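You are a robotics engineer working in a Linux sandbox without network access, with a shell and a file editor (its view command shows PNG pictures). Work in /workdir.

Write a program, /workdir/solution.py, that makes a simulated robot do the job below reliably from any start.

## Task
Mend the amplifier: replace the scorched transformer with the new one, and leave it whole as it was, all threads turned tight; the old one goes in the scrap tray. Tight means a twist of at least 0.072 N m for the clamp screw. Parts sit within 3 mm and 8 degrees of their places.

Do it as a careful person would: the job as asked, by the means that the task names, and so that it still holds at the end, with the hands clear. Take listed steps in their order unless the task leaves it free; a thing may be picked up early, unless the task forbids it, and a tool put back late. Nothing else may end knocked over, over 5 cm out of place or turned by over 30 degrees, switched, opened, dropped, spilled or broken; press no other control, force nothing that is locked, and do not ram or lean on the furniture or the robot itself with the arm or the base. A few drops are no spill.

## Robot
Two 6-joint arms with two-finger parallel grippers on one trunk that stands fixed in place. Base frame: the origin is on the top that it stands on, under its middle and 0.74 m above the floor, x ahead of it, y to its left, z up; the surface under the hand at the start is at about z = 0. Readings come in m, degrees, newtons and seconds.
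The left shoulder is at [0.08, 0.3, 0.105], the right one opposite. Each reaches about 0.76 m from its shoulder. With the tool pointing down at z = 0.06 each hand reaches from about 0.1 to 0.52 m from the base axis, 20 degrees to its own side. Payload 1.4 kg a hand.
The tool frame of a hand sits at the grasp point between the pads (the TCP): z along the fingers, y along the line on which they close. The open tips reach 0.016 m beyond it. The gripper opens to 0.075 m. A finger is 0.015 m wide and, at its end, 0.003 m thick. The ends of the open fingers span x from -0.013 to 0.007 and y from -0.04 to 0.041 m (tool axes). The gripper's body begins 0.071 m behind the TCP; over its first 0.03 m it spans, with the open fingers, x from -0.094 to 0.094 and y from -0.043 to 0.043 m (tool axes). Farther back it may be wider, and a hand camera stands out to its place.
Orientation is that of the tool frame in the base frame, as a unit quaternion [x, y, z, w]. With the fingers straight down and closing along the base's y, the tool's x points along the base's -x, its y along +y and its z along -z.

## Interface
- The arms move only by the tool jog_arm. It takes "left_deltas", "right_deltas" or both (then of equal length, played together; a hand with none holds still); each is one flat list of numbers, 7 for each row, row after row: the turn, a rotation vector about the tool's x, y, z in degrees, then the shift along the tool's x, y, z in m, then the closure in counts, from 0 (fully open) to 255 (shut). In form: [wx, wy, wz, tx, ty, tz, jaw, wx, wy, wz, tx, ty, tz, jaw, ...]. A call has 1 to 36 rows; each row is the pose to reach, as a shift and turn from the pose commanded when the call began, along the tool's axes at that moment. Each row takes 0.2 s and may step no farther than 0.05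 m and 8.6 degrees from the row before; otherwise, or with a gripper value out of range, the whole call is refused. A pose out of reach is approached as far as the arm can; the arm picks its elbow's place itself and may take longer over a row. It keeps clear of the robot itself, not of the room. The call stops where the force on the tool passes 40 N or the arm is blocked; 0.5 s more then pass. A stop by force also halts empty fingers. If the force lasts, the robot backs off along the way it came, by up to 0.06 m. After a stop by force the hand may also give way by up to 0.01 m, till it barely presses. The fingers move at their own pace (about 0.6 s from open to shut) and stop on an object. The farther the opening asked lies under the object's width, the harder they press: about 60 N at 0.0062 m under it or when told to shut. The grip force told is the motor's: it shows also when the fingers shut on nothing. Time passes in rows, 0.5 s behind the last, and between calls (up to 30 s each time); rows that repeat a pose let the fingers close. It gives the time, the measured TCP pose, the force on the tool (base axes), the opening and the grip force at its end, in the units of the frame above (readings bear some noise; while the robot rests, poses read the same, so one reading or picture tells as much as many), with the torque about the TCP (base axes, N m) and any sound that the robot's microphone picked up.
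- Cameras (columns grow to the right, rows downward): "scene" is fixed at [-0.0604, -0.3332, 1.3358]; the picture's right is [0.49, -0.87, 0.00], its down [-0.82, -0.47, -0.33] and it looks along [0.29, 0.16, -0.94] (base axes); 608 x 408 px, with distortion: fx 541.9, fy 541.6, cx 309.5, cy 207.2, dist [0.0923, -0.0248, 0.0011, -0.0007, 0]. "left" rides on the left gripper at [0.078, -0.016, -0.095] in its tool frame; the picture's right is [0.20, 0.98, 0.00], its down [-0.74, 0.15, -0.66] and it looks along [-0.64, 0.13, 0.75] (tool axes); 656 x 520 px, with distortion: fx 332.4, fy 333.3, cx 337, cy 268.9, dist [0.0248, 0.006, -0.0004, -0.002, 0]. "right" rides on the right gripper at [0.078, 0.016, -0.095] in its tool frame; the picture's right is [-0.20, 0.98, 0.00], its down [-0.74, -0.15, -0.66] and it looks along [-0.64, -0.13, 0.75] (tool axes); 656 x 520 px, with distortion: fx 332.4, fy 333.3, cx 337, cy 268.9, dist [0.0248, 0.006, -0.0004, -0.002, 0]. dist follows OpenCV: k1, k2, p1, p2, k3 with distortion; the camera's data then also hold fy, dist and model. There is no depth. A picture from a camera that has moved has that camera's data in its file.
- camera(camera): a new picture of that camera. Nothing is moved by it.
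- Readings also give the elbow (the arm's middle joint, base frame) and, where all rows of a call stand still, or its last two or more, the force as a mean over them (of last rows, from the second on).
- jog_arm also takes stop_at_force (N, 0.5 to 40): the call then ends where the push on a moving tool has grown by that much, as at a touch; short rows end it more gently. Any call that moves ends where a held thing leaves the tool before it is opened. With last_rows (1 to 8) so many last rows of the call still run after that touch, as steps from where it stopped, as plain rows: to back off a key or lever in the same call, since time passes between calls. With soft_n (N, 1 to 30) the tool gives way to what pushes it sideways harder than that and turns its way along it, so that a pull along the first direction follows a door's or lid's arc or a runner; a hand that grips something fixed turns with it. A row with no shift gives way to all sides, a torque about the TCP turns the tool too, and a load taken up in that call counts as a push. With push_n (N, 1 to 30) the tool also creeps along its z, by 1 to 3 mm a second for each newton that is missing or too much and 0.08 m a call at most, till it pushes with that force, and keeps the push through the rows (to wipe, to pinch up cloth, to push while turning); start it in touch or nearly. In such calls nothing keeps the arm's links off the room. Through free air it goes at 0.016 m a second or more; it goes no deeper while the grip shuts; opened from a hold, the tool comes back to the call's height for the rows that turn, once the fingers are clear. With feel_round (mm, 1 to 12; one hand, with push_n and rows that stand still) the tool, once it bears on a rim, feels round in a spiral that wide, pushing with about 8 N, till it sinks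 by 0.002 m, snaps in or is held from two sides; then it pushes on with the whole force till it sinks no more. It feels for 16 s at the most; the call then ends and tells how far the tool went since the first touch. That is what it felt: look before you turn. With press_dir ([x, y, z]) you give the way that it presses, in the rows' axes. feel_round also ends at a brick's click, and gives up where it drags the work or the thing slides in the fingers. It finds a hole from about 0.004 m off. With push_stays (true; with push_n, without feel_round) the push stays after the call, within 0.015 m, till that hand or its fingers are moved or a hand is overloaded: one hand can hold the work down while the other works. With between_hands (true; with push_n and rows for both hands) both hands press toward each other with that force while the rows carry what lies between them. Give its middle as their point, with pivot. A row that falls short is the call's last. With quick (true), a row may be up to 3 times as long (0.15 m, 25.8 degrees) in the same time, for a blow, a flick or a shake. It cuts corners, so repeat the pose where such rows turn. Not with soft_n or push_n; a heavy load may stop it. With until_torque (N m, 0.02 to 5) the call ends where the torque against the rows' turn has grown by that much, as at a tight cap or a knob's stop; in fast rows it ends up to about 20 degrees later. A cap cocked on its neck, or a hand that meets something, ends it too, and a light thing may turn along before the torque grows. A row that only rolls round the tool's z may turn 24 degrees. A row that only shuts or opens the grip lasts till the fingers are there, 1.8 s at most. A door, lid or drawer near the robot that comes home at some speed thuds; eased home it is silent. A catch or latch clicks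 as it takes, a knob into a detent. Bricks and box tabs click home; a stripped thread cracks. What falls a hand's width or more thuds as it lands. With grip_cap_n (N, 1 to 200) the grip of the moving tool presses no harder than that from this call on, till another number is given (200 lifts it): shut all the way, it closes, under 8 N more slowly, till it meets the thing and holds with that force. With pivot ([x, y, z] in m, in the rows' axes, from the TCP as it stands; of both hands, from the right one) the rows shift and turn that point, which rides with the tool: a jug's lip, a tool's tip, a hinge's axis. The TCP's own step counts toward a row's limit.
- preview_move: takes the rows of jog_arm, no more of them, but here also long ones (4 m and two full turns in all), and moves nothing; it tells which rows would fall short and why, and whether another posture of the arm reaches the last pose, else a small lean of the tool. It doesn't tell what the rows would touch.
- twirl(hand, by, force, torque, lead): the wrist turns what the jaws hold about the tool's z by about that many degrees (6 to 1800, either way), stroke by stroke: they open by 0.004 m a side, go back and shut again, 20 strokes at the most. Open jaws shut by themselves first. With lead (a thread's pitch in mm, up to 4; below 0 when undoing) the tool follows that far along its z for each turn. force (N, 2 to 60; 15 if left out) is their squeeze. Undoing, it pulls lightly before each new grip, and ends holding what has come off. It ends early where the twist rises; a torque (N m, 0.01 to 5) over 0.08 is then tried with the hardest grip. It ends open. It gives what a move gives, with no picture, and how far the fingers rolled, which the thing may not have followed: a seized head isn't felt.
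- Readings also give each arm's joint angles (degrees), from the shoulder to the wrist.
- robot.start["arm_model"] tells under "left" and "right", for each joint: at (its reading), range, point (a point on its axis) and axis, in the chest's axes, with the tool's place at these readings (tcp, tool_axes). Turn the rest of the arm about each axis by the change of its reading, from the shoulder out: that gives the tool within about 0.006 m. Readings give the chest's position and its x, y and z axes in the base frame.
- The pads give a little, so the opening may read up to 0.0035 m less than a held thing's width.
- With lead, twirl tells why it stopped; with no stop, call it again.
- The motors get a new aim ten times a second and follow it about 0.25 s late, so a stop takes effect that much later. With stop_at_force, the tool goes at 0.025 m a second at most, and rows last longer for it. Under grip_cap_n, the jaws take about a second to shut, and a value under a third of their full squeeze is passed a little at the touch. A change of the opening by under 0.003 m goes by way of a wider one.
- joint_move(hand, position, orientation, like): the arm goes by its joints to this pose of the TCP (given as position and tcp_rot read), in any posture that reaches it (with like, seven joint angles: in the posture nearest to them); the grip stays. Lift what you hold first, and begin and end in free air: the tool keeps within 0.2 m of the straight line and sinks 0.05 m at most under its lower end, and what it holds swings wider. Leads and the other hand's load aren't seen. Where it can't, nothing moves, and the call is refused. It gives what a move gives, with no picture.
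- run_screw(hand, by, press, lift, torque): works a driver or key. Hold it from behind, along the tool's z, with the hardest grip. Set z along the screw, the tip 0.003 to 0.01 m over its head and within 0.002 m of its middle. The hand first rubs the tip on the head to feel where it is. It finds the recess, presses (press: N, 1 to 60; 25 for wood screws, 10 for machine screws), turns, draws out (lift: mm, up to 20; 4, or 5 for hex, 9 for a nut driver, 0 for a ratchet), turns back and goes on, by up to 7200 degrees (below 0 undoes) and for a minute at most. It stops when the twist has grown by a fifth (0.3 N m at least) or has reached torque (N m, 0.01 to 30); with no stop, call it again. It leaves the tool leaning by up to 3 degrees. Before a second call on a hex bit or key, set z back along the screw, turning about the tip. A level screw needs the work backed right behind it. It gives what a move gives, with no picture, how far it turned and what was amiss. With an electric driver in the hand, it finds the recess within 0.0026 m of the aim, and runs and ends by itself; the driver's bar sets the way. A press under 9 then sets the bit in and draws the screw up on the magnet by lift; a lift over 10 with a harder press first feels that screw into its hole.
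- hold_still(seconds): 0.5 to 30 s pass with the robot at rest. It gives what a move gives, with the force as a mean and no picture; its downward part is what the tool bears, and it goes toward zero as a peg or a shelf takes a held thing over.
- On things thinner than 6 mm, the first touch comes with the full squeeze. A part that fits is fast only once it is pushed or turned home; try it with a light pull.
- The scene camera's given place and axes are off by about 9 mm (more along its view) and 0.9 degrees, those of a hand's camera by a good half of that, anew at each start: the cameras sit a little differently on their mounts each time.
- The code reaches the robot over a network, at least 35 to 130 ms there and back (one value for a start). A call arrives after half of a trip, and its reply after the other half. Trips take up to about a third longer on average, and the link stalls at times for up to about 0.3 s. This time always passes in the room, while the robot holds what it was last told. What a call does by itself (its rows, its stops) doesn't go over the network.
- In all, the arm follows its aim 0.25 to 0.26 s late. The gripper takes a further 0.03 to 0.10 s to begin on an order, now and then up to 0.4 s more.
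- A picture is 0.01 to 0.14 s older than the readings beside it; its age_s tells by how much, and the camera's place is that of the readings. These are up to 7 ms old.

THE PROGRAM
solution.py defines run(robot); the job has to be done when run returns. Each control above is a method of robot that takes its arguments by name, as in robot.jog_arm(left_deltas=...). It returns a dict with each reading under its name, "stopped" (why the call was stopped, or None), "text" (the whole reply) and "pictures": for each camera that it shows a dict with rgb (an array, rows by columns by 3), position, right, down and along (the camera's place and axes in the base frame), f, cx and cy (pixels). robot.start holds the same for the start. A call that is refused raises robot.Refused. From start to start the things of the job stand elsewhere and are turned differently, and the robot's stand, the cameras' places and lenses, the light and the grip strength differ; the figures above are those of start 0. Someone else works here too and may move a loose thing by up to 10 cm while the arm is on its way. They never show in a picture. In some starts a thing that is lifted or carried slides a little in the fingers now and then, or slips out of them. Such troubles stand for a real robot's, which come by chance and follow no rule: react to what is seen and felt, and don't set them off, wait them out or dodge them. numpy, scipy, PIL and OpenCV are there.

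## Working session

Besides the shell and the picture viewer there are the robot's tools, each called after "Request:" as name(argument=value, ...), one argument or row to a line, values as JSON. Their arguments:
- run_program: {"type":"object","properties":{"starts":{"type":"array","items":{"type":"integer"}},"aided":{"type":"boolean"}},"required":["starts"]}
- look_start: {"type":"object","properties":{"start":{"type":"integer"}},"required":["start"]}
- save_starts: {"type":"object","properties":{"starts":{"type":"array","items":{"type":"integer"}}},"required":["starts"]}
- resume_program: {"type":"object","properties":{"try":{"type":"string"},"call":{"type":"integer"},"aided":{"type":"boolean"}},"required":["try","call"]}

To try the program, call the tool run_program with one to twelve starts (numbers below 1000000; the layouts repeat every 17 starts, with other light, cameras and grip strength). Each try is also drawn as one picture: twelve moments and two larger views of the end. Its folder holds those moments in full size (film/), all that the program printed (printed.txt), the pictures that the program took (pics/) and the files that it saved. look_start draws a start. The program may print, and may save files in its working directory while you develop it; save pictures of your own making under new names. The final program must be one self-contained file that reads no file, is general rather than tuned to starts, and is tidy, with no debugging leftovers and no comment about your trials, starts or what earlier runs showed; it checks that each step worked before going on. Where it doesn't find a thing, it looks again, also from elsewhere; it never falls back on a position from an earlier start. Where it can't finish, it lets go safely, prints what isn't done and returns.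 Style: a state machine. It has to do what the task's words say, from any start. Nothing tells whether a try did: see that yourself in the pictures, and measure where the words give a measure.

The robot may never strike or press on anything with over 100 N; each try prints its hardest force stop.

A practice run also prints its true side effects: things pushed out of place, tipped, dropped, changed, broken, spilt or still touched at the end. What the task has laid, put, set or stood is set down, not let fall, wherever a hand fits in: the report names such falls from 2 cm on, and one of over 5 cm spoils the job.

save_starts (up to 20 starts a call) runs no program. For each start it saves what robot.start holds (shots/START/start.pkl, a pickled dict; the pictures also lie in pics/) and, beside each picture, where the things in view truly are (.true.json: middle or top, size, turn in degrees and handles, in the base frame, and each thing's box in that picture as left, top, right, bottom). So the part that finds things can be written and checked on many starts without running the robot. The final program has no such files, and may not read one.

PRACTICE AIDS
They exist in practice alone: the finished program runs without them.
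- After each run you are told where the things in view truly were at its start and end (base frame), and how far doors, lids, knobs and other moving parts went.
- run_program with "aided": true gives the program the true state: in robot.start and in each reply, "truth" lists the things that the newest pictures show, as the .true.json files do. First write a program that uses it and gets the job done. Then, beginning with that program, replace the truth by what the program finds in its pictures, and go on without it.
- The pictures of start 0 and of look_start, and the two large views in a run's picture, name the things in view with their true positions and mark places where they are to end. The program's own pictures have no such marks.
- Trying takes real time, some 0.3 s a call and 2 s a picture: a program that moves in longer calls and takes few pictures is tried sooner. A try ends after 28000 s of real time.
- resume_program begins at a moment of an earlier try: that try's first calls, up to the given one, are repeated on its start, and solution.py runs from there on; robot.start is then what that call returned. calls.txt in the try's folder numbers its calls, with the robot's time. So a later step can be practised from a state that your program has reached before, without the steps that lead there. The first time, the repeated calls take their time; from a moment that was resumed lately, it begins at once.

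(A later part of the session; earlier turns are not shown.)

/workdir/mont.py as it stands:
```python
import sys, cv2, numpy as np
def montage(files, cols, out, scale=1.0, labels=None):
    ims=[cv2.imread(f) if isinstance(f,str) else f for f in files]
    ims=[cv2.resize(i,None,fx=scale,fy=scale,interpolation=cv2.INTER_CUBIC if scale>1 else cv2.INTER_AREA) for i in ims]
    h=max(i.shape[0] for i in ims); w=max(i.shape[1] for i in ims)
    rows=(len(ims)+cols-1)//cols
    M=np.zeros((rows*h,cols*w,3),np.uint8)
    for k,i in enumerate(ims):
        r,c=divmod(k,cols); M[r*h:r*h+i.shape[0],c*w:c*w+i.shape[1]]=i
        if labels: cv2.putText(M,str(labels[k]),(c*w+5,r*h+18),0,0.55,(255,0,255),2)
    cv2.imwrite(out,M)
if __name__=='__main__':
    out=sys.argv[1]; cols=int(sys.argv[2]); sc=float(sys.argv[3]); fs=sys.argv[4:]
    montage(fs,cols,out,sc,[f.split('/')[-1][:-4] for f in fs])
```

View /workdir/view/a.png

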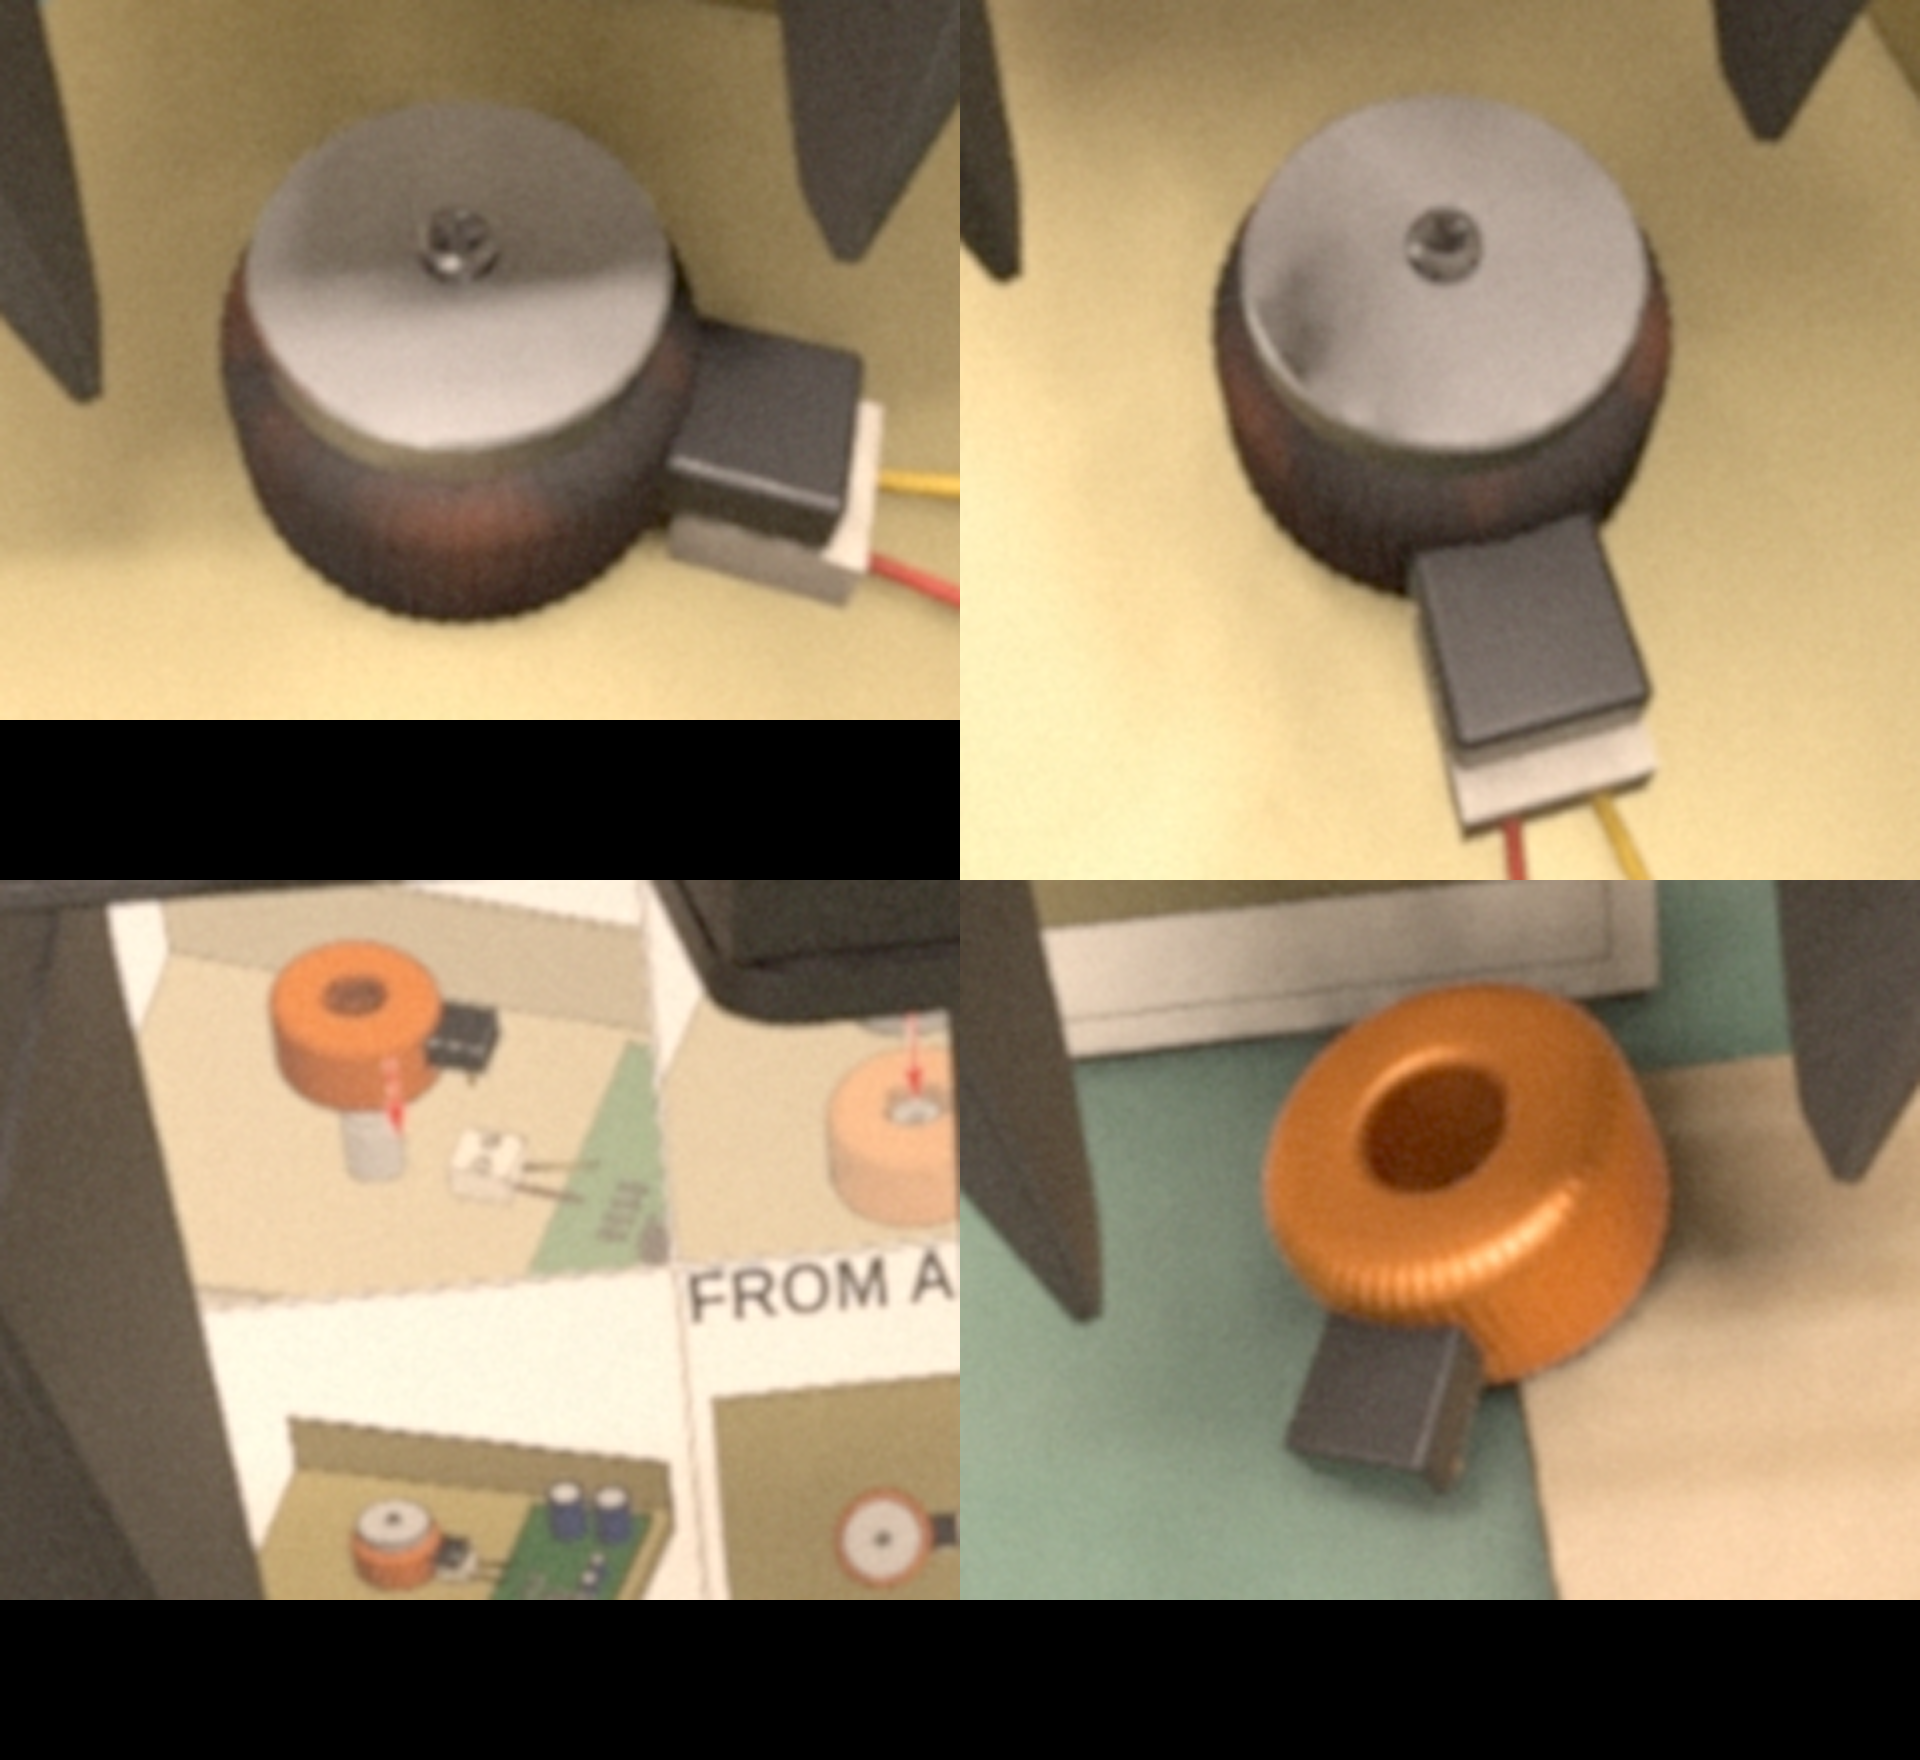

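View /workdir/runs/002_start0/film.png

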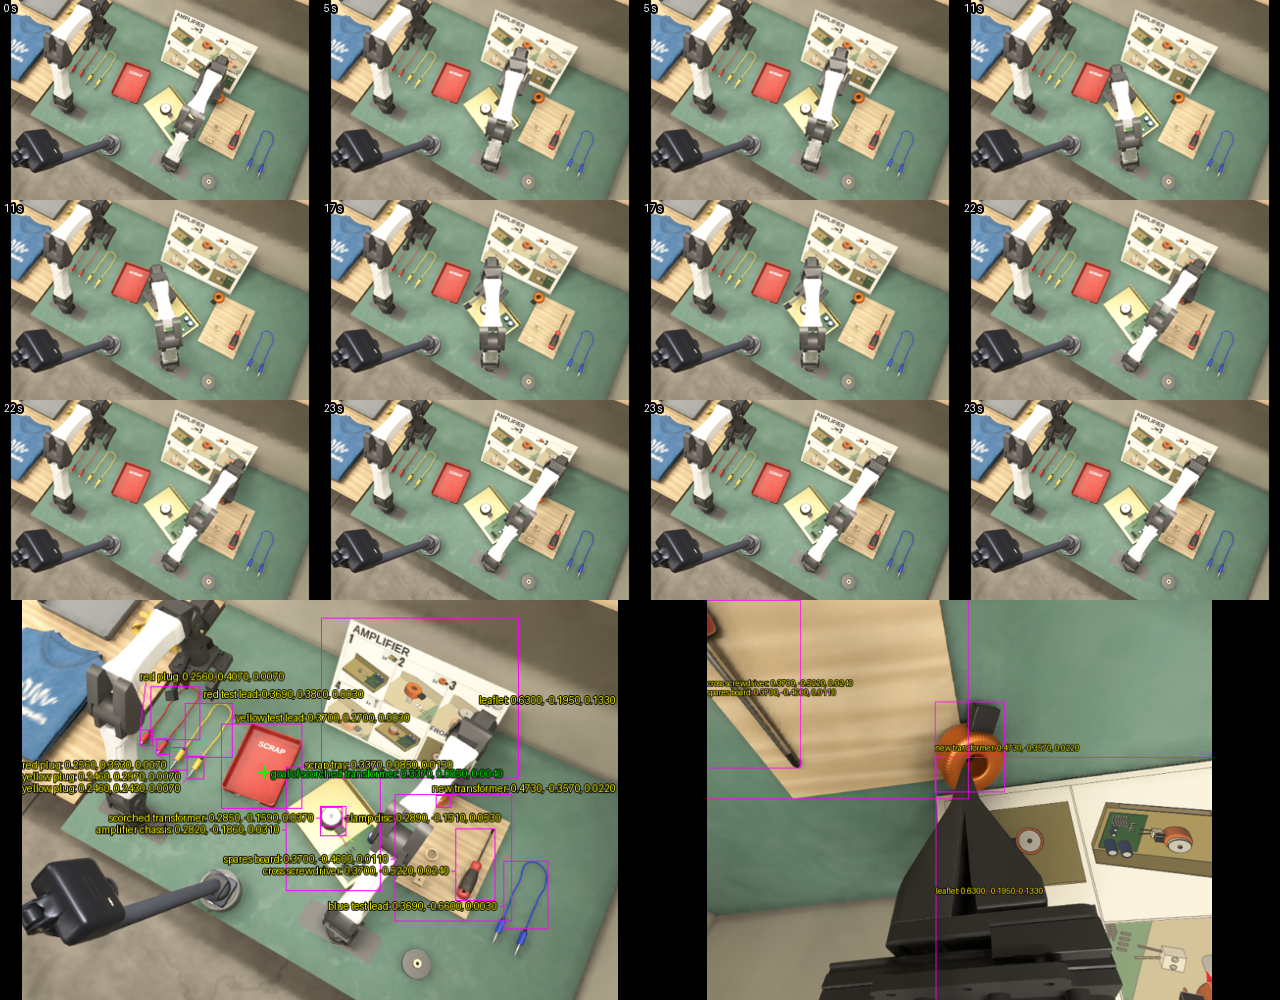

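```bash
cd /workdir; cat > dev.py <<'E'
import json, cv2, numpy as np, glob, os
from scipy.spatial.transform import Rotation as Rot
from mont import montage
np.set_printoptions(precision=4, suppress=True, linewidth=200)
def load(path):
    d=json.load(open(path[:-4]+'.json'))
    d={k:(np.array(v) if isinstance(v,list) else v) for k,v in d.items()}
    d['rgb']=cv2.imread(path)[:,:,::-1].copy()
    return d
def Kof(d): return np.array([[d['f'],0,d['cx']],[0,d['fy'],d['cy']],[0,0,1.]])
def flipc(uv): return np.array([655,519])-np.array(uv,float)
E
cat > t1.py <<'E'
from dev import *
d=load('runs/002_start0/pics/011_right.png')
obj=np.array([[-.13,-.085,.022],[-.13,.085,.062],[-.13,.083,.022],[.13,.085,.062],[-.035,-.008,.060]])
uv=flipc([[101,411],[232,168],[239,209],[621,242],[314,301]])
Rw=Rot.from_euler('z',-115,degrees=True).as_matrix(); tw=np.array([.282,-.186,0])
Rc=np.stack([d['right'],d['down'],d['along']],1)
R0=Rc.T@Rw; t0=Rc.T@(tw-d['position'])
ok,rv,tv=cv2.solvePnP(obj,uv,Kof(d),d['dist'],cv2.Rodrigues(R0)[0],t0.reshape(3,1).copy(),True)
R=cv2.Rodrigues(rv)[0]; t=tv.ravel()
print(cv2.projectPoints(obj,rv,tv,Kof(d),d['dist'])[0].reshape(-1,2)-uv)
print('cam true',Rw@(-R.T@t)+tw,d['position'],Rot.from_matrix(Rw@R.T@Rc.T).as_rotvec(degrees=True))
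def back(p,z):
    n=cv2.undistortPoints(flipc(p).reshape(1,1,2),Kof(d),d['dist']).ravel()
    o=-R.T@t; v=R.T@np.array([*n,1]); return o+v*(z-o[2])/v[2]
for n,p,z in [('pcb bl',(439,261),.025),('pcb fl',(423,492),.025),('cap1 top',(511,268),.06),('cap2 top',(575,283),.06),('cap1 bot',(495,298),.025),('cap2 bot',(552,307),.025),('cap3',(577,374),.04),('cap4',(586,416),.04),('plug',(403,322),.046),('plug',(396,351),.046),('plug',(360,343),.046),('sock',(406,329),.036),('sock',(401,361),.036)]:
    print(n,back(p,z))
im=d['rgb'][::-1,::-1,::-1]
cv2.imwrite('view/a.png',cv2.resize(im[130:,60:],None,fx=3,fy=3,interpolation=cv2.INTER_CUBIC))
d=load('runs/002_start0/pics/023_right.png')
im=d['rgb'][::-1,::-1,::-1]
cv2.imwrite('view/b.png',cv2.resize(im[130:,60:],None,fx=3,fy=3,interpolation=cv2.INTER_CUBIC))
E
python3 t1.py
```

```text
[[-0.185  -1.2058]
 [-0.136   0.23  ]
 [-1.2899  0.5884]
 [ 0.2413 -0.3848]
 [ 0.8565  1.0534]]
cam true [ 0.1929 -0.1402  0.2155] [ 0.1918 -0.1338  0.2055] [0.1118 0.2249 3.6104]
pcb bl [0.0356 0.0715 0.025 ]
pcb fl [ 0.0372 -0.0698  0.025 ]
cap1 top [0.0683 0.047  0.06  ]
cap2 top [0.1008 0.0462 0.06  ]
cap1 bot [0.073  0.0503 0.025 ]
cap2 bot [0.1072 0.054  0.025 ]
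cap3 [0.1047 0.0023 0.04  ]
cap4 [ 0.1047 -0.0184  0.04  ]
plug [0.015  0.0016 0.046 ]
plug [ 0.0137 -0.0166  0.046 ]
plug [-0.0054 -0.0179  0.046 ]
sock [0.0184 0.0035 0.036 ]
sock [ 0.0182 -0.0166  0.036 ]
```

View /workdir/view/b.png

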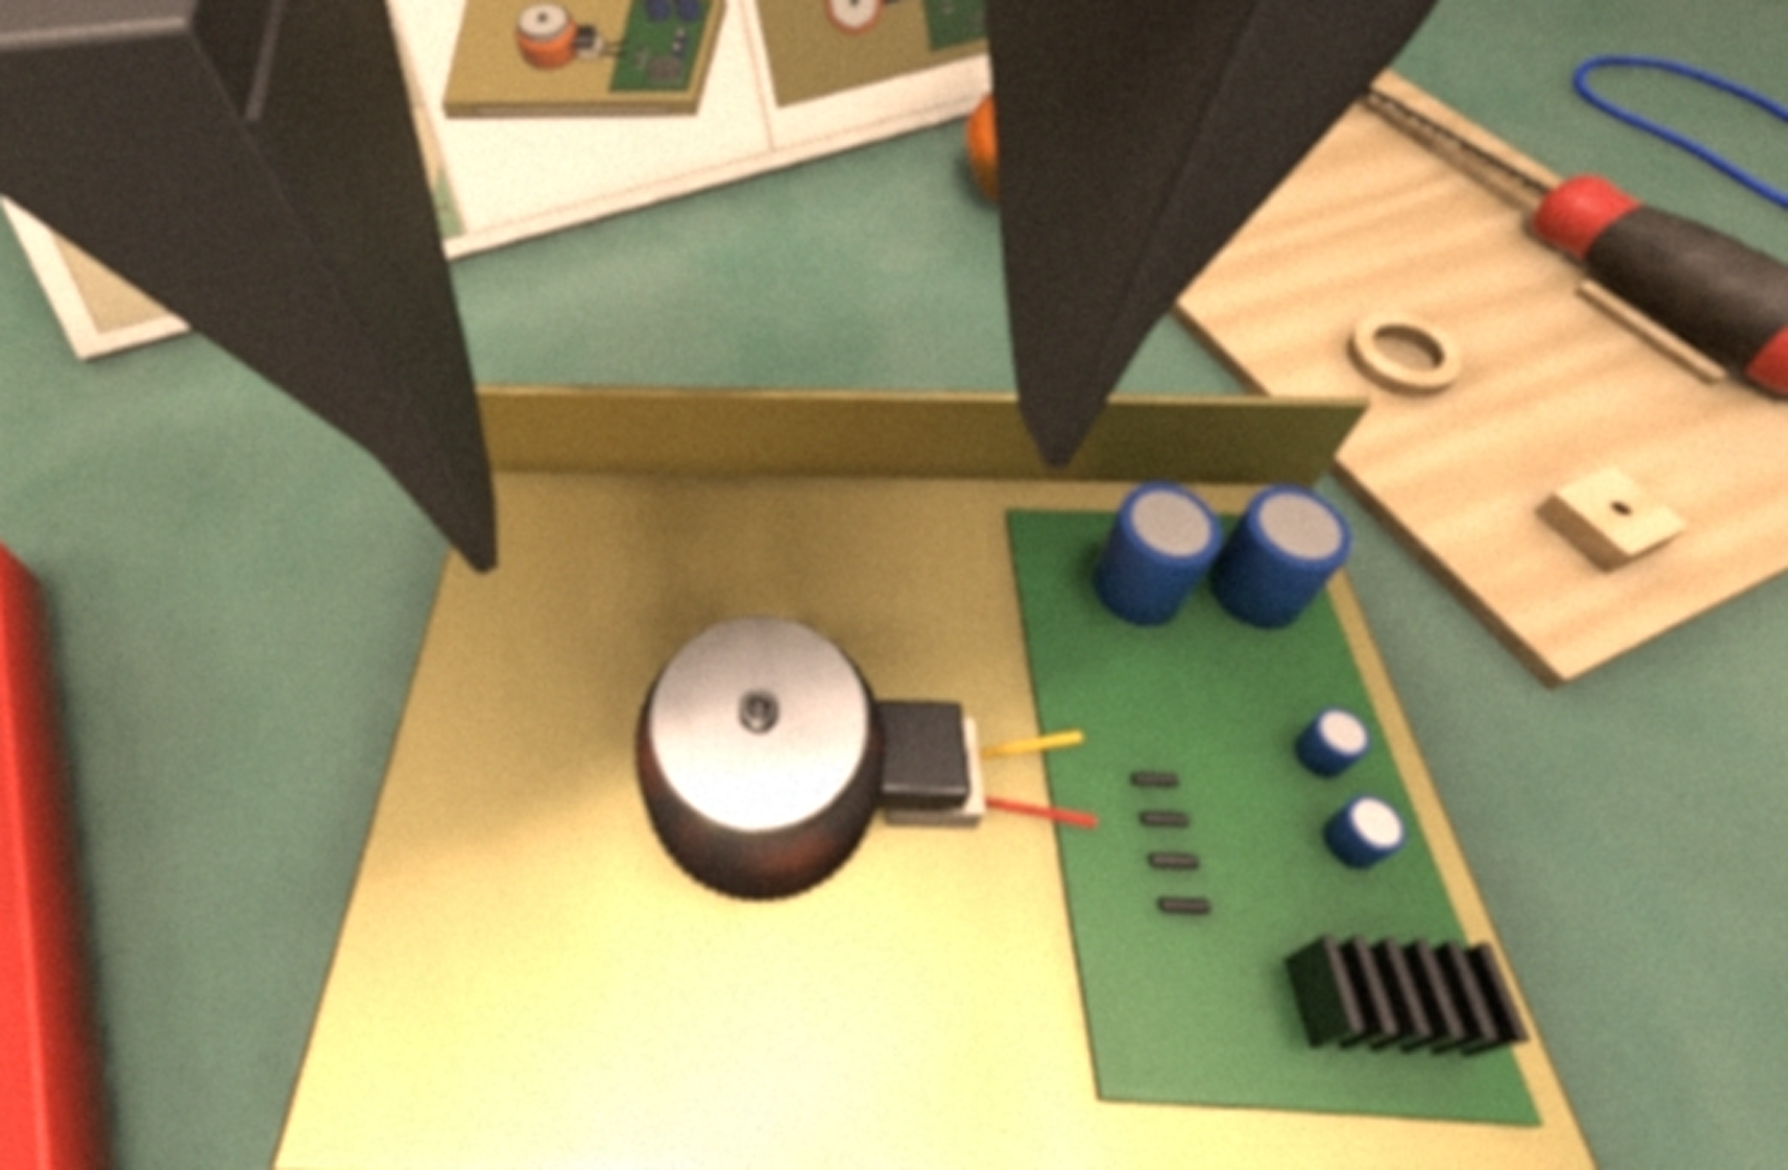

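```bash
cd /workdir; cat > lib0.py <<'E'
import numpy as np, os, json, pickle
import cv2
from scipy.spatial.transform import Rotation as Rot
np.set_printoptions(precision=4, suppress=True, linewidth=200)

def rot(v): return cv2.Rodrigues(np.asarray(v, float))[0]
def rotvec(R): return Rot.from_matrix(R).as_rotvec()
def rz(d): return rot([0, 0, np.radians(d)])
def ry(d): return rot([0, np.radians(d), 0])
def rx(d): return rot([np.radians(d), 0, 0])
def down(yaw=0, pitch=0): return rz(yaw) @ ry(pitch) @ np.diag([-1., 1, -1])

class Kin:
    def __init__(s, start, hand):
        m = start['arm_model'][hand]; k = [0, 1, 3, 4, 5, 6]; s.k = k
        o = np.array(start['chest position'])
        s.at = np.radians(m['at'])[k]; s.lim = np.radians(m['range'])[k]
        s.pt = np.array(m['point'])[k] + o
        s.ax = np.array(m['axis'])[k]; s.ax /= np.linalg.norm(s.ax, axis=1)[:, None]
        s.p0 = np.array(m['tcp']) + o; s.R0 = Rot.from_matrix(np.array(m['tool_axes']).T).as_matrix()
    def fk(s, q):
        R, t = np.eye(3), np.zeros(3); A, P = [], []
        for a, p, d in zip(s.ax, s.pt, q - s.at):
            A.append(R @ a); P.append(R @ p + t)
            Q = rot(a * d); t = R @ (p - Q @ p) + t; R = R @ Q
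        p = R @ s.p0 + t; A = np.array(A)
        return p, R @ s.R0, np.vstack([np.cross(A, p - np.array(P)).T, A.T])
    def ik(s, p, R, q):
        q = np.array(q, float)
        for _ in range(40):
            pc, Rc, J = s.fk(q)
            e = np.r_[p - pc, rotvec(R @ Rc.T)]
            if np.abs(e).max() < 1e-5: return q
            d = np.linalg.solve(J.T @ J + 1e-5 * np.eye(6), J.T @ e)
            q += d * min(1, 0.4 / np.abs(d).max())
        return None
    def margin(s, q):
        return -99 if q is None else np.degrees(min((q - s.lim[:, 0]).min(), (s.lim[:, 1] - q).min()))

class Arm:
    def __init__(s, robot, hand):
        s.robot, s.hand, s.jaw = robot, hand, 0
        s.kin = Kin(robot.start, hand) if 'arm_model' in robot.start else Kin(pickle.load(open('/workdir/shots/0/start.pkl','rb')), hand)
        s.take(robot.start); s.log = []
    def take(s, r):
        s.r = r
        s.p = np.array(r[s.hand+'_position']); s.R = Rot.from_quat(r[s.hand+'_tcp_rot']).as_matrix()
        s.q = np.radians(r[s.hand+'_joint angles'])[s.kin.k]; s.width = r[s.hand+'_width']
        return r
    def rows(s, poses, **kw):
        rows = []
        for p, R in poses:
            rows += [*np.degrees(rotvec(s.R.T @ R)), *(s.R.T @ (p - s.p)), s.jaw]
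        return s.take(s.robot.jog_arm(**{s.hand+'_deltas': [float(x) for x in rows]}, **kw))
    def move(s, p, R, jaw=None, v=0.04, w=8, **kw):
        if jaw is not None: s.jaw = jaw
        p = np.array(p, float); d = p - s.p; rv = rotvec(R @ s.R.T)
        n = int(max(1, np.ceil(np.linalg.norm(d)/v), np.ceil(np.degrees(np.linalg.norm(rv))/w)))
        r = s.rows([(s.p + d*i/n, rot(rv*i/n) @ s.R) for i in range(1, n+1)], **kw)
        print('move', p, '->', s.p, np.round(np.degrees(rotvec(s.R.T@R)),2), r['stopped'], np.degrees(s.q), r[s.hand+'_ft_force'])
        return r
    def swing(s, p, R, jaw=None):
        if jaw is not None: s.jaw = jaw
        q = s.kin.ik(np.array(p, float), R, s.q)
        if s.kin.margin(q) < 0.5:
            print('unreachable', p, None if q is None else np.degrees(q)); return None
        for n in range(1, 37):
            ps = [s.kin.fk(s.q + (q - s.q)*i/n)[:2] for i in range(n+1)]
            if all(np.linalg.norm(a[0]-b[0]) < .04 and np.linalg.norm(rotvec(a[1].T@b[1])) < np.radians(7.5) for a, b in zip(ps, ps[1:])): break
        r = s.rows(ps[1:])
        print('swing', p, '->', s.p, np.round(np.degrees(rotvec(s.R.T@R)),2), r['stopped'], np.degrees(s.q), 'fk', s.kin.fk(s.q)[0]-s.p)
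        return r
    def shot(s, tag='', cam=None):
        r = s.robot.camera(camera=cam or s.hand); d = dict(r['pictures'][cam or s.hand])
        d.update(tag=tag, p=s.p, R=s.R, q=s.q, width=s.width, truth=r.get('truth'))
        s.log.append(d); return d
    def dump(s, name='log.pkl'):
        pickle.dump(s.log, open(name, 'wb'))
E
cat > exp.py <<'E'

def run(robot):
    a = Arm(robot, 'right'); l = Arm(robot, 'left')
    T = {t['name']: t for t in robot.start['truth']}
    c = np.array(T['clamp disc']['centre']); c[2] = 0
    bear = np.degrees(np.arctan2(c[1]+.3, c[0]-.06))
    a.shot('start')
    a.swing(c+[0,0,.15], down(bear, 0)); a.shot()
    a.swing(c+[0,0,.11], down(bear, 0)); a.shot()
    for y in [30, 60, 90, 60, 30, 0, -30, -60, -90, -60, -30, 0]:
        a.move(c+[0,0,.11], down(bear+y, 0)); a.shot(f'roll{y}')
    rng = np.random.default_rng(0); n = 0
    while n < 22:
        p = c + [rng.uniform(-.06,.06), rng.uniform(-.09,.04), rng.uniform(.11,.17)]
        R = rot(np.r_[rng.uniform(-.3,.3,2),0]) @ down(bear+rng.uniform(-90,90), 0)
        if a.kin.margin(a.kin.ik(p, R, a.q)) < 2: continue
        a.swing(p, R); a.shot('rand'); n += 1
    a.swing([.3,-.08,.13], down(0,0)); a.shot()
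    l.swing([.3,.15,.13], down(-90,-40)); l.shot()
    l.swing([.3,.04,.13], down(-90,-45)); l.shot()
    for jaw in (0, 128, 225, 255):
        a.move([.3,-.08,.13], down(0,0), jaw=jaw); a.move([.3,-.08,.13], down(0,0)); a.shot(f'jaw{jaw}'); l.shot(f'jaw{jaw}')
    for jaw in (255, 225, 0):
        a.move([.3,-.08,.13], down(90,0), jaw=jaw); a.move([.3,-.08,.13], down(90,0)); a.shot(f'jaw{jaw}'); l.shot(f'jaw{jaw}')
    a.dump(); l.dump('left.pkl')
E
cat lib0.py exp.py > solution.py
```

```text
(no output)
```

Request:
run_program(
  starts=[0,11],
  aided=true,
)

```text
start 0: the program ran to its end; ended at 101 s after 107 calls; force stops 0; side effects: none; picture: runs/003_start0/film.png
truly, at the start (base frame, m): amplifier chassis middle [0.282, -0.186, 0.031], turned -115.0 degrees; new transformer middle [0.473, -0.357, 0.022], turned 156.0 degrees; clamp disc middle [0.289, -0.151, 0.053], turned -115.0 degrees; scorched transformer middle [0.285, -0.159, 0.037], turned -115.0 degrees; scrap top [0.337, 0.085, 0.004], turned -82.0 degrees; yellow test lead middle [0.37, 0.27, 0.003]; red test lead middle [0.369, 0.38, 0.003]; yellow plug middle [0.246, 0.297, 0.007], turned -90.0 degrees; red plug middle [0.256, 0.353, 0.007], turned -90.0 degrees; yellow plug middle [0.246, 0.243, 0.007], turned -90.0 degrees; spares board middle [0.37, -0.46, 0.011], turned -90.0 degrees; red plug middle [0.256, 0.407, 0.007], turned -90.0 degrees; leaflet middle [0.63, -0.195, 0.133], turned -90.0 degrees; cross screwdriver middle [0.37, -0.522, 0.024], turned 0.0 degrees; scrap tray middle [0.337, 0.085, 0.015], turned -82.0 degrees; yellow polishing cloth middle [0.569, 0.56, 0.017], its own corners [[0.551, 0.566, 0.001], [0.525, 0.49, 0.001],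 [0.629, 0.551, 0.001], [0.66, 0.613, 0.001]], 22% lying open
truly, at the end (base frame, m): amplifier chassis middle [0.282, -0.186, 0.031], turned -115.0 degrees; new transformer middle [0.473, -0.357, 0.022], turned 156.0 degrees; clamp disc middle [0.289, -0.151, 0.053], turned -115.0 degrees; clamp screw middle [0.289, -0.151, 0.052], turned -115.0 degrees; scorched transformer middle [0.285, -0.159, 0.037], turned -115.0 degrees; scrap top [0.337, 0.085, 0.004], turned -82.0 degrees; scrap tray middle [0.337, 0.085, 0.015], turned -82.0 degrees; yellow plug middle [0.246, 0.243, 0.007], turned -90.0 degrees; yellow test lead middle [0.37, 0.27, 0.003]; yellow plug middle [0.246, 0.297, 0.007], turned -90.0 degrees; red plug middle [0.256, 0.353, 0.007], turned -90.0 degrees; leaflet middle [0.63, -0.195, 0.133], turned -90.0 degrees; red test lead middle [0.369, 0.38, 0.003]; red plug middle [0.256, 0.407, 0.007], turned -90.0 degrees; spares board middle [0.37, -0.46, 0.011], turned -90.0 degrees
0.2276  0.1701] [ 0.01 -0.15  0.35] None [ 30.  -15.4 109.1  70.4  96.4 -53.3] fk [ 0.0001 -0.0001 -0.    ]
swing [ 0.2503 -0.1906  0.1138] -> [ 0.25   -0.1915  0.1133] [0.02 0.16 0.12] None [ 26.8 -17.6 121.5  59.8  89.6  12.6] fk [ 0.0004 -0.0003  0.0001]
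swing [0.3, -0.08, 0.13] -> [ 0.3006 -0.0806  0.1308] [ 0.23  0.34 -0.11] None [37.6 19.  81.  79.6 90.  37.7] fk [ 0.0002 -0.     -0.0002]
swing [0.3, 0.15, 0.13] -> [0.2997 0.1503 0.1293] [-0.17 -0.23  0.24] None [ 17.8  -8.1 114.   60.1  52.3 -67.3] fk [ 0.0001 -0.0004  0.    ]
swing [0.3, 0.04, 0.13] -> [0.2991 0.0393 0.131 ] [-0.17  0.33 -0.19] None [ 36.   -2.8 112.4  39.9  54.8 -44.4] fk [-0.0003 -0.0002 -0.    ]
move [ 0.3  -0.08  0.13] -> [ 0.3006 -0.0807  0.1292] [-0.23 -0.34 -0.23] None [37.6 19.7 80.5 80.2 90.  37.8] [-4.5, -3.6, -2.4]
move [ 0.3  -0.08  0.13] -> [ 0.3001 -0.0796  0.1301] [0.   0.11 0.23] None [37.8 19.5 80.6 79.9 90.  37.7] [2.3, 1.1, 1.3]
move [ 0.3  -0.08  0.13] -> [ 0.3001 -0.0797  0.13  ] [0.   0.   0.11] None [37.8 19.5 80.6 80.  90.  37.7] [0.5, 0.1, 0.5]
move [ 0.3  -0.08  0.13] -> [ 0.2994 -0.0803  0.1293] [-0.11 -0.11 -0.23] None [37.8 19.3 80.9 79.9 90.  38. ] [1.4, 1.1, 0.4]
move [ 0.3  -0.08  0.13] -> [ 0.3001 -0.0797  0.1304] [-0.11 -0.11 -0.23] None [37.8 19.5 80.4 80.2 90.  38. ] [-1.9, -1.3, -0.5]
move [ 0.3  -0.08  0.13] -> [ 0.2998 -0.0797  0.1301] [0.11 0.23 0.11] None [37.8 19.2 80.9 79.7 90.  37.7] [2.4, 1.9, 0.1]
move [ 0.3  -0.08  0.13] -> [ 0.2998 -0.0798  0.13  ] [0.11 0.11 0.11] None [37.8 19.2 80.9 79.7 90.  37.7] [0.6, 0.2, 0.0]
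move [ 0.3  -0.08  0.13] -> [ 0.3003 -0.0807  0.1301] [-0.23 -0.23  0.  ] None [37.6 19.6 80.4 80.2 90.  37.6] [-2.3, -2.6, -0.6]
move [ 0.3  -0.08  0.13] -> [ 0.2999 -0.0809  0.1297] [-0.08  0.41 -0.32] None [ 47.5  18.4  82.1  79.3  89.7 -42.2] [2.6, 2.6, 1.0]
move [ 0.3  -0.08  0.13] -> [ 0.3    -0.079   0.1308] [ 0.08 -0.24  0.32] None [ 47.9  19.1  80.9  80.2  90.1 -42.4] [-1.8, -3.2, -1.3]
move [ 0.3  -0.08  0.13] -> [ 0.3001 -0.0799  0.1296] [ 0.16 -0.16  0.08] None [ 47.7  19.1  81.2  80.   90.  -42.4] [2.2, 0.9, 0.6]
move [ 0.3  -0.08  0.13] -> [ 0.2995 -0.0799  0.1296] [-0.16  0.    0.16] None [ 47.8  18.7  81.7  79.6  90.1 -42.3] [1.4, 1.4, -1.1]
move [ 0.3  -0.08  0.13] -> [ 0.3002 -0.08    0.1309] [-0.08  0.08 -0.16] None [ 47.7  18.8  81.3  79.8  90.  -42.2] [-0.1, -1.2, -1.0]
move [ 0.3  -0.08  0.13] -> [ 0.3002 -0.0801  0.1302] [-0.16  0.   -0.16] None [ 47.7  18.8  81.5  79.7  90.  -42.1] [0.5, 0.1, 1.5]

start 11: the program ran to its end; ended at 105 s after 107 calls; force stops 0; side effects: none; picture: runs/003_start11/film.png
truly, at the start (base frame, m): amplifier chassis middle [0.287, -0.157, 0.031], turned -86.0 degrees; new transformer middle [0.381, -0.412, 0.024], turned 41.0 degrees; clamp disc middle [0.276, -0.122, 0.053], turned -86.0 degrees; clamp screw middle [0.276, -0.122, 0.052], turned -86.0 degrees; scorched transformer middle [0.277, -0.132, 0.037], turned -86.0 degrees; scrap top [0.377, 0.147, 0.004], turned -97.0 degrees; yellow test lead middle [0.32, 0.32, 0.003]; leaflet middle [0.558, -0.181, 0.133], turned -90.0 degrees; scrap tray middle [0.377, 0.147, 0.015], turned -97.0 degrees; red test lead middle [0.319, 0.43, 0.003]; spares board middle [0.298, -0.424, 0.011], turned -94.0 degrees; yellow plug middle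 [0.196, 0.293, 0.007], turned -90.0 degrees; yellow plug middle [0.196, 0.347, 0.007], turned -90.0 degrees; cross screwdriver middle [0.293, -0.486, 0.024], turned -4.0 degrees; red plug middle [0.206, 0.457, 0.007], turned -90.0 degrees; blue test lead middle [0.319, -0.61, 0.003]
truly, at the end (base frame, m): amplifier chassis middle [0.287, -0.157, 0.031], turned -86.0 degrees; new transformer middle [0.381, -0.412, 0.024], turned 41.0 degrees; clamp disc middle [0.276, -0.122, 0.053], turned -86.0 degrees; clamp screw middle [0.276, -0.122, 0.052], turned -86.0 degrees; scorched transformer middle [0.277, -0.132, 0.037], turned -86.0 degrees; scrap top [0.377, 0.147, 0.004], turned -97.0 degrees; scrap tray middle [0.377, 0.147, 0.015], turned -97.0 degrees; leaflet middle [0.558, -0.181, 0.133], turned -90.0 degrees; yellow plug middle [0.196, 0.293, 0.007], turned -90.0 degrees; yellow test lead middle [0.32, 0.32, 0.003]; yellow plug middle [0.196, 0.347, 0.007], turned -90.0 degrees; spares board middle [0.298, -0.424, 0.011], turned -94.0 degrees; red plug middle [0.206, 0.403, 0.007], turned -90.0 degrees; red test lead middle [0.319, 0.43, 0.003]; cross screwdriver middle [0.293, -0.486, 0.024], turned -4.0 degrees
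.2624 -0.0949  0.1431] [ 0.06 -0.32 -0.31] None [48.2  5.1 94.5 71.7 95.9  3.8] fk [ 0.0002 -0.     -0.0004]
swing [ 0.2788 -0.2004  0.1689] -> [ 0.2801 -0.1998  0.169 ] [0.12 0.09 0.51] None [ 38.4 -15.  109.3  70.8  98.4 -51.8] fk [-0.0001 -0.0006 -0.0001]
swing [0.3, -0.08, 0.13] -> [ 0.3016 -0.0807  0.1303] [-0.11  0.34  0.  ] None [37.6 19.4 80.5 79.9 90.2 37.6] fk [ 0.0003 -0.0001  0.0002]
swing [0.3, 0.15, 0.13] -> [0.3003 0.1504 0.1297] [ 0.03 -0.23  0.33] None [ 17.7  -8.2 114.1  59.9  52.5 -67. ] fk [ 0.0001  0.0003 -0.0005]
swing [0.3, 0.04, 0.13] -> [0.2996 0.0391 0.1304] [-0.14  0.15 -0.12] None [ 36.   -2.6 112.2  40.   54.9 -44.4] fk [-0.0001 -0.0002  0.0004]
move [ 0.3  -0.08  0.13] -> [ 0.3006 -0.0793  0.1309] [0.23 0.11 0.11] None [37.8 19.4 80.5 79.9 89.9 37.6] [-0.1, -0.3, 0.8]
move [ 0.3  -0.08  0.13] -> [ 0.2989 -0.0809  0.1287] [-0.11 -0.23  0.  ] None [37.7 19.2 81.2 79.8 89.9 37.7] [-1.1, -0.2, -0.5]
move [ 0.3  -0.08  0.13] -> [ 0.3004 -0.0795  0.1308] [ 0.    0.   -0.23] None [37.8 19.5 80.3 80.2 89.9 37.9] [-0.3, -0.8, 0.5]
move [ 0.3  -0.08  0.13] -> [ 0.299  -0.08    0.1296] [-0.11 -0.23 -0.11] None [37.8 19.4 80.9 80.  89.9 37.9] [2.4, 0.6, 0.4]
move [ 0.3  -0.08  0.13] -> [ 0.3004 -0.0796  0.13  ] [0.11 0.23 0.11] None [37.8 19.2 80.9 79.6 90.  37.7] [-0.4, -0.2, 0.4]
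move [ 0.3  -0.08  0.13] -> [ 0.2997 -0.0808  0.1295] [0.11 0.11 0.  ] None [37.7 19.1 81.2 79.6 90.  37.7] [-1.5, -1.1, -1.5]
move [ 0.3  -0.08  0.13] -> [ 0.3004 -0.0797  0.1312] [0.11 0.23 0.11] None [37.8 19.3 80.5 79.9 90.  37.7] [-2.2, -1.2, -0.1]
move [ 0.3  -0.08  0.13] -> [ 0.3004 -0.0801  0.1299] [-0.11 -0.23  0.  ] None [37.7 19.7 80.3 80.3 89.9 37.6] [2.2, 2.5, 2.1]
move [ 0.3  -0.08  0.13] -> [ 0.2997 -0.0797  0.1289] [ 0.16 -0.16 -0.32] None [ 47.7  19.1  81.3  79.9  89.9 -41.9] [1.4, 0.3, 0.4]
move [ 0.3  -0.08  0.13] -> [ 0.2998 -0.0798  0.1301] [0.08 0.24 0.16] None [ 47.7  18.7  81.6  79.6  89.8 -42.4] [2.1, 3.2, 1.5]
move [ 0.3  -0.08  0.13] -> [ 0.3001 -0.08    0.1305] [0.08 0.08 0.16] None [ 47.7  18.7  81.5  79.8  89.9 -42.4] [0.7, 0.6, 0.5]
move [ 0.3  -0.08  0.13] -> [ 0.2995 -0.081   0.1301] [-0.24 -0.08  0.16] None [ 47.8  18.5  82.   79.5  90.3 -42.3] [1.9, 0.9, 1.2]
move [ 0.3  -0.08  0.13] -> [ 0.2999 -0.0791  0.1302] [-0.32  0.   -0.16] None [ 47.9  18.7  81.5  79.6  90.2 -42. ] [-1.7, -2.4, -0.9]
move [ 0.3  -0.08  0.13] -> [ 0.2999 -0.08    0.1304] [ 0.16 -0.16 -0.16] None [ 47.7  19.1  81.   80.2  90.  -42.1] [-1.6, -1.9, -1.7]
```

```bash
cd /workdir; python3 -c "
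from dev import *
import pickle
L=pickle.load(open('runs/003_start11/left.pkl','rb'))
ims=[(255*(d['rgb'][::-1,::-1,::-1]/255.)**0.7).astype(np.uint8) for d in L]
montage([ims[i] for i in (0,2,4,5,6,8)],3,'view/a.png',1.0)
"
```

```text
(no output)
```

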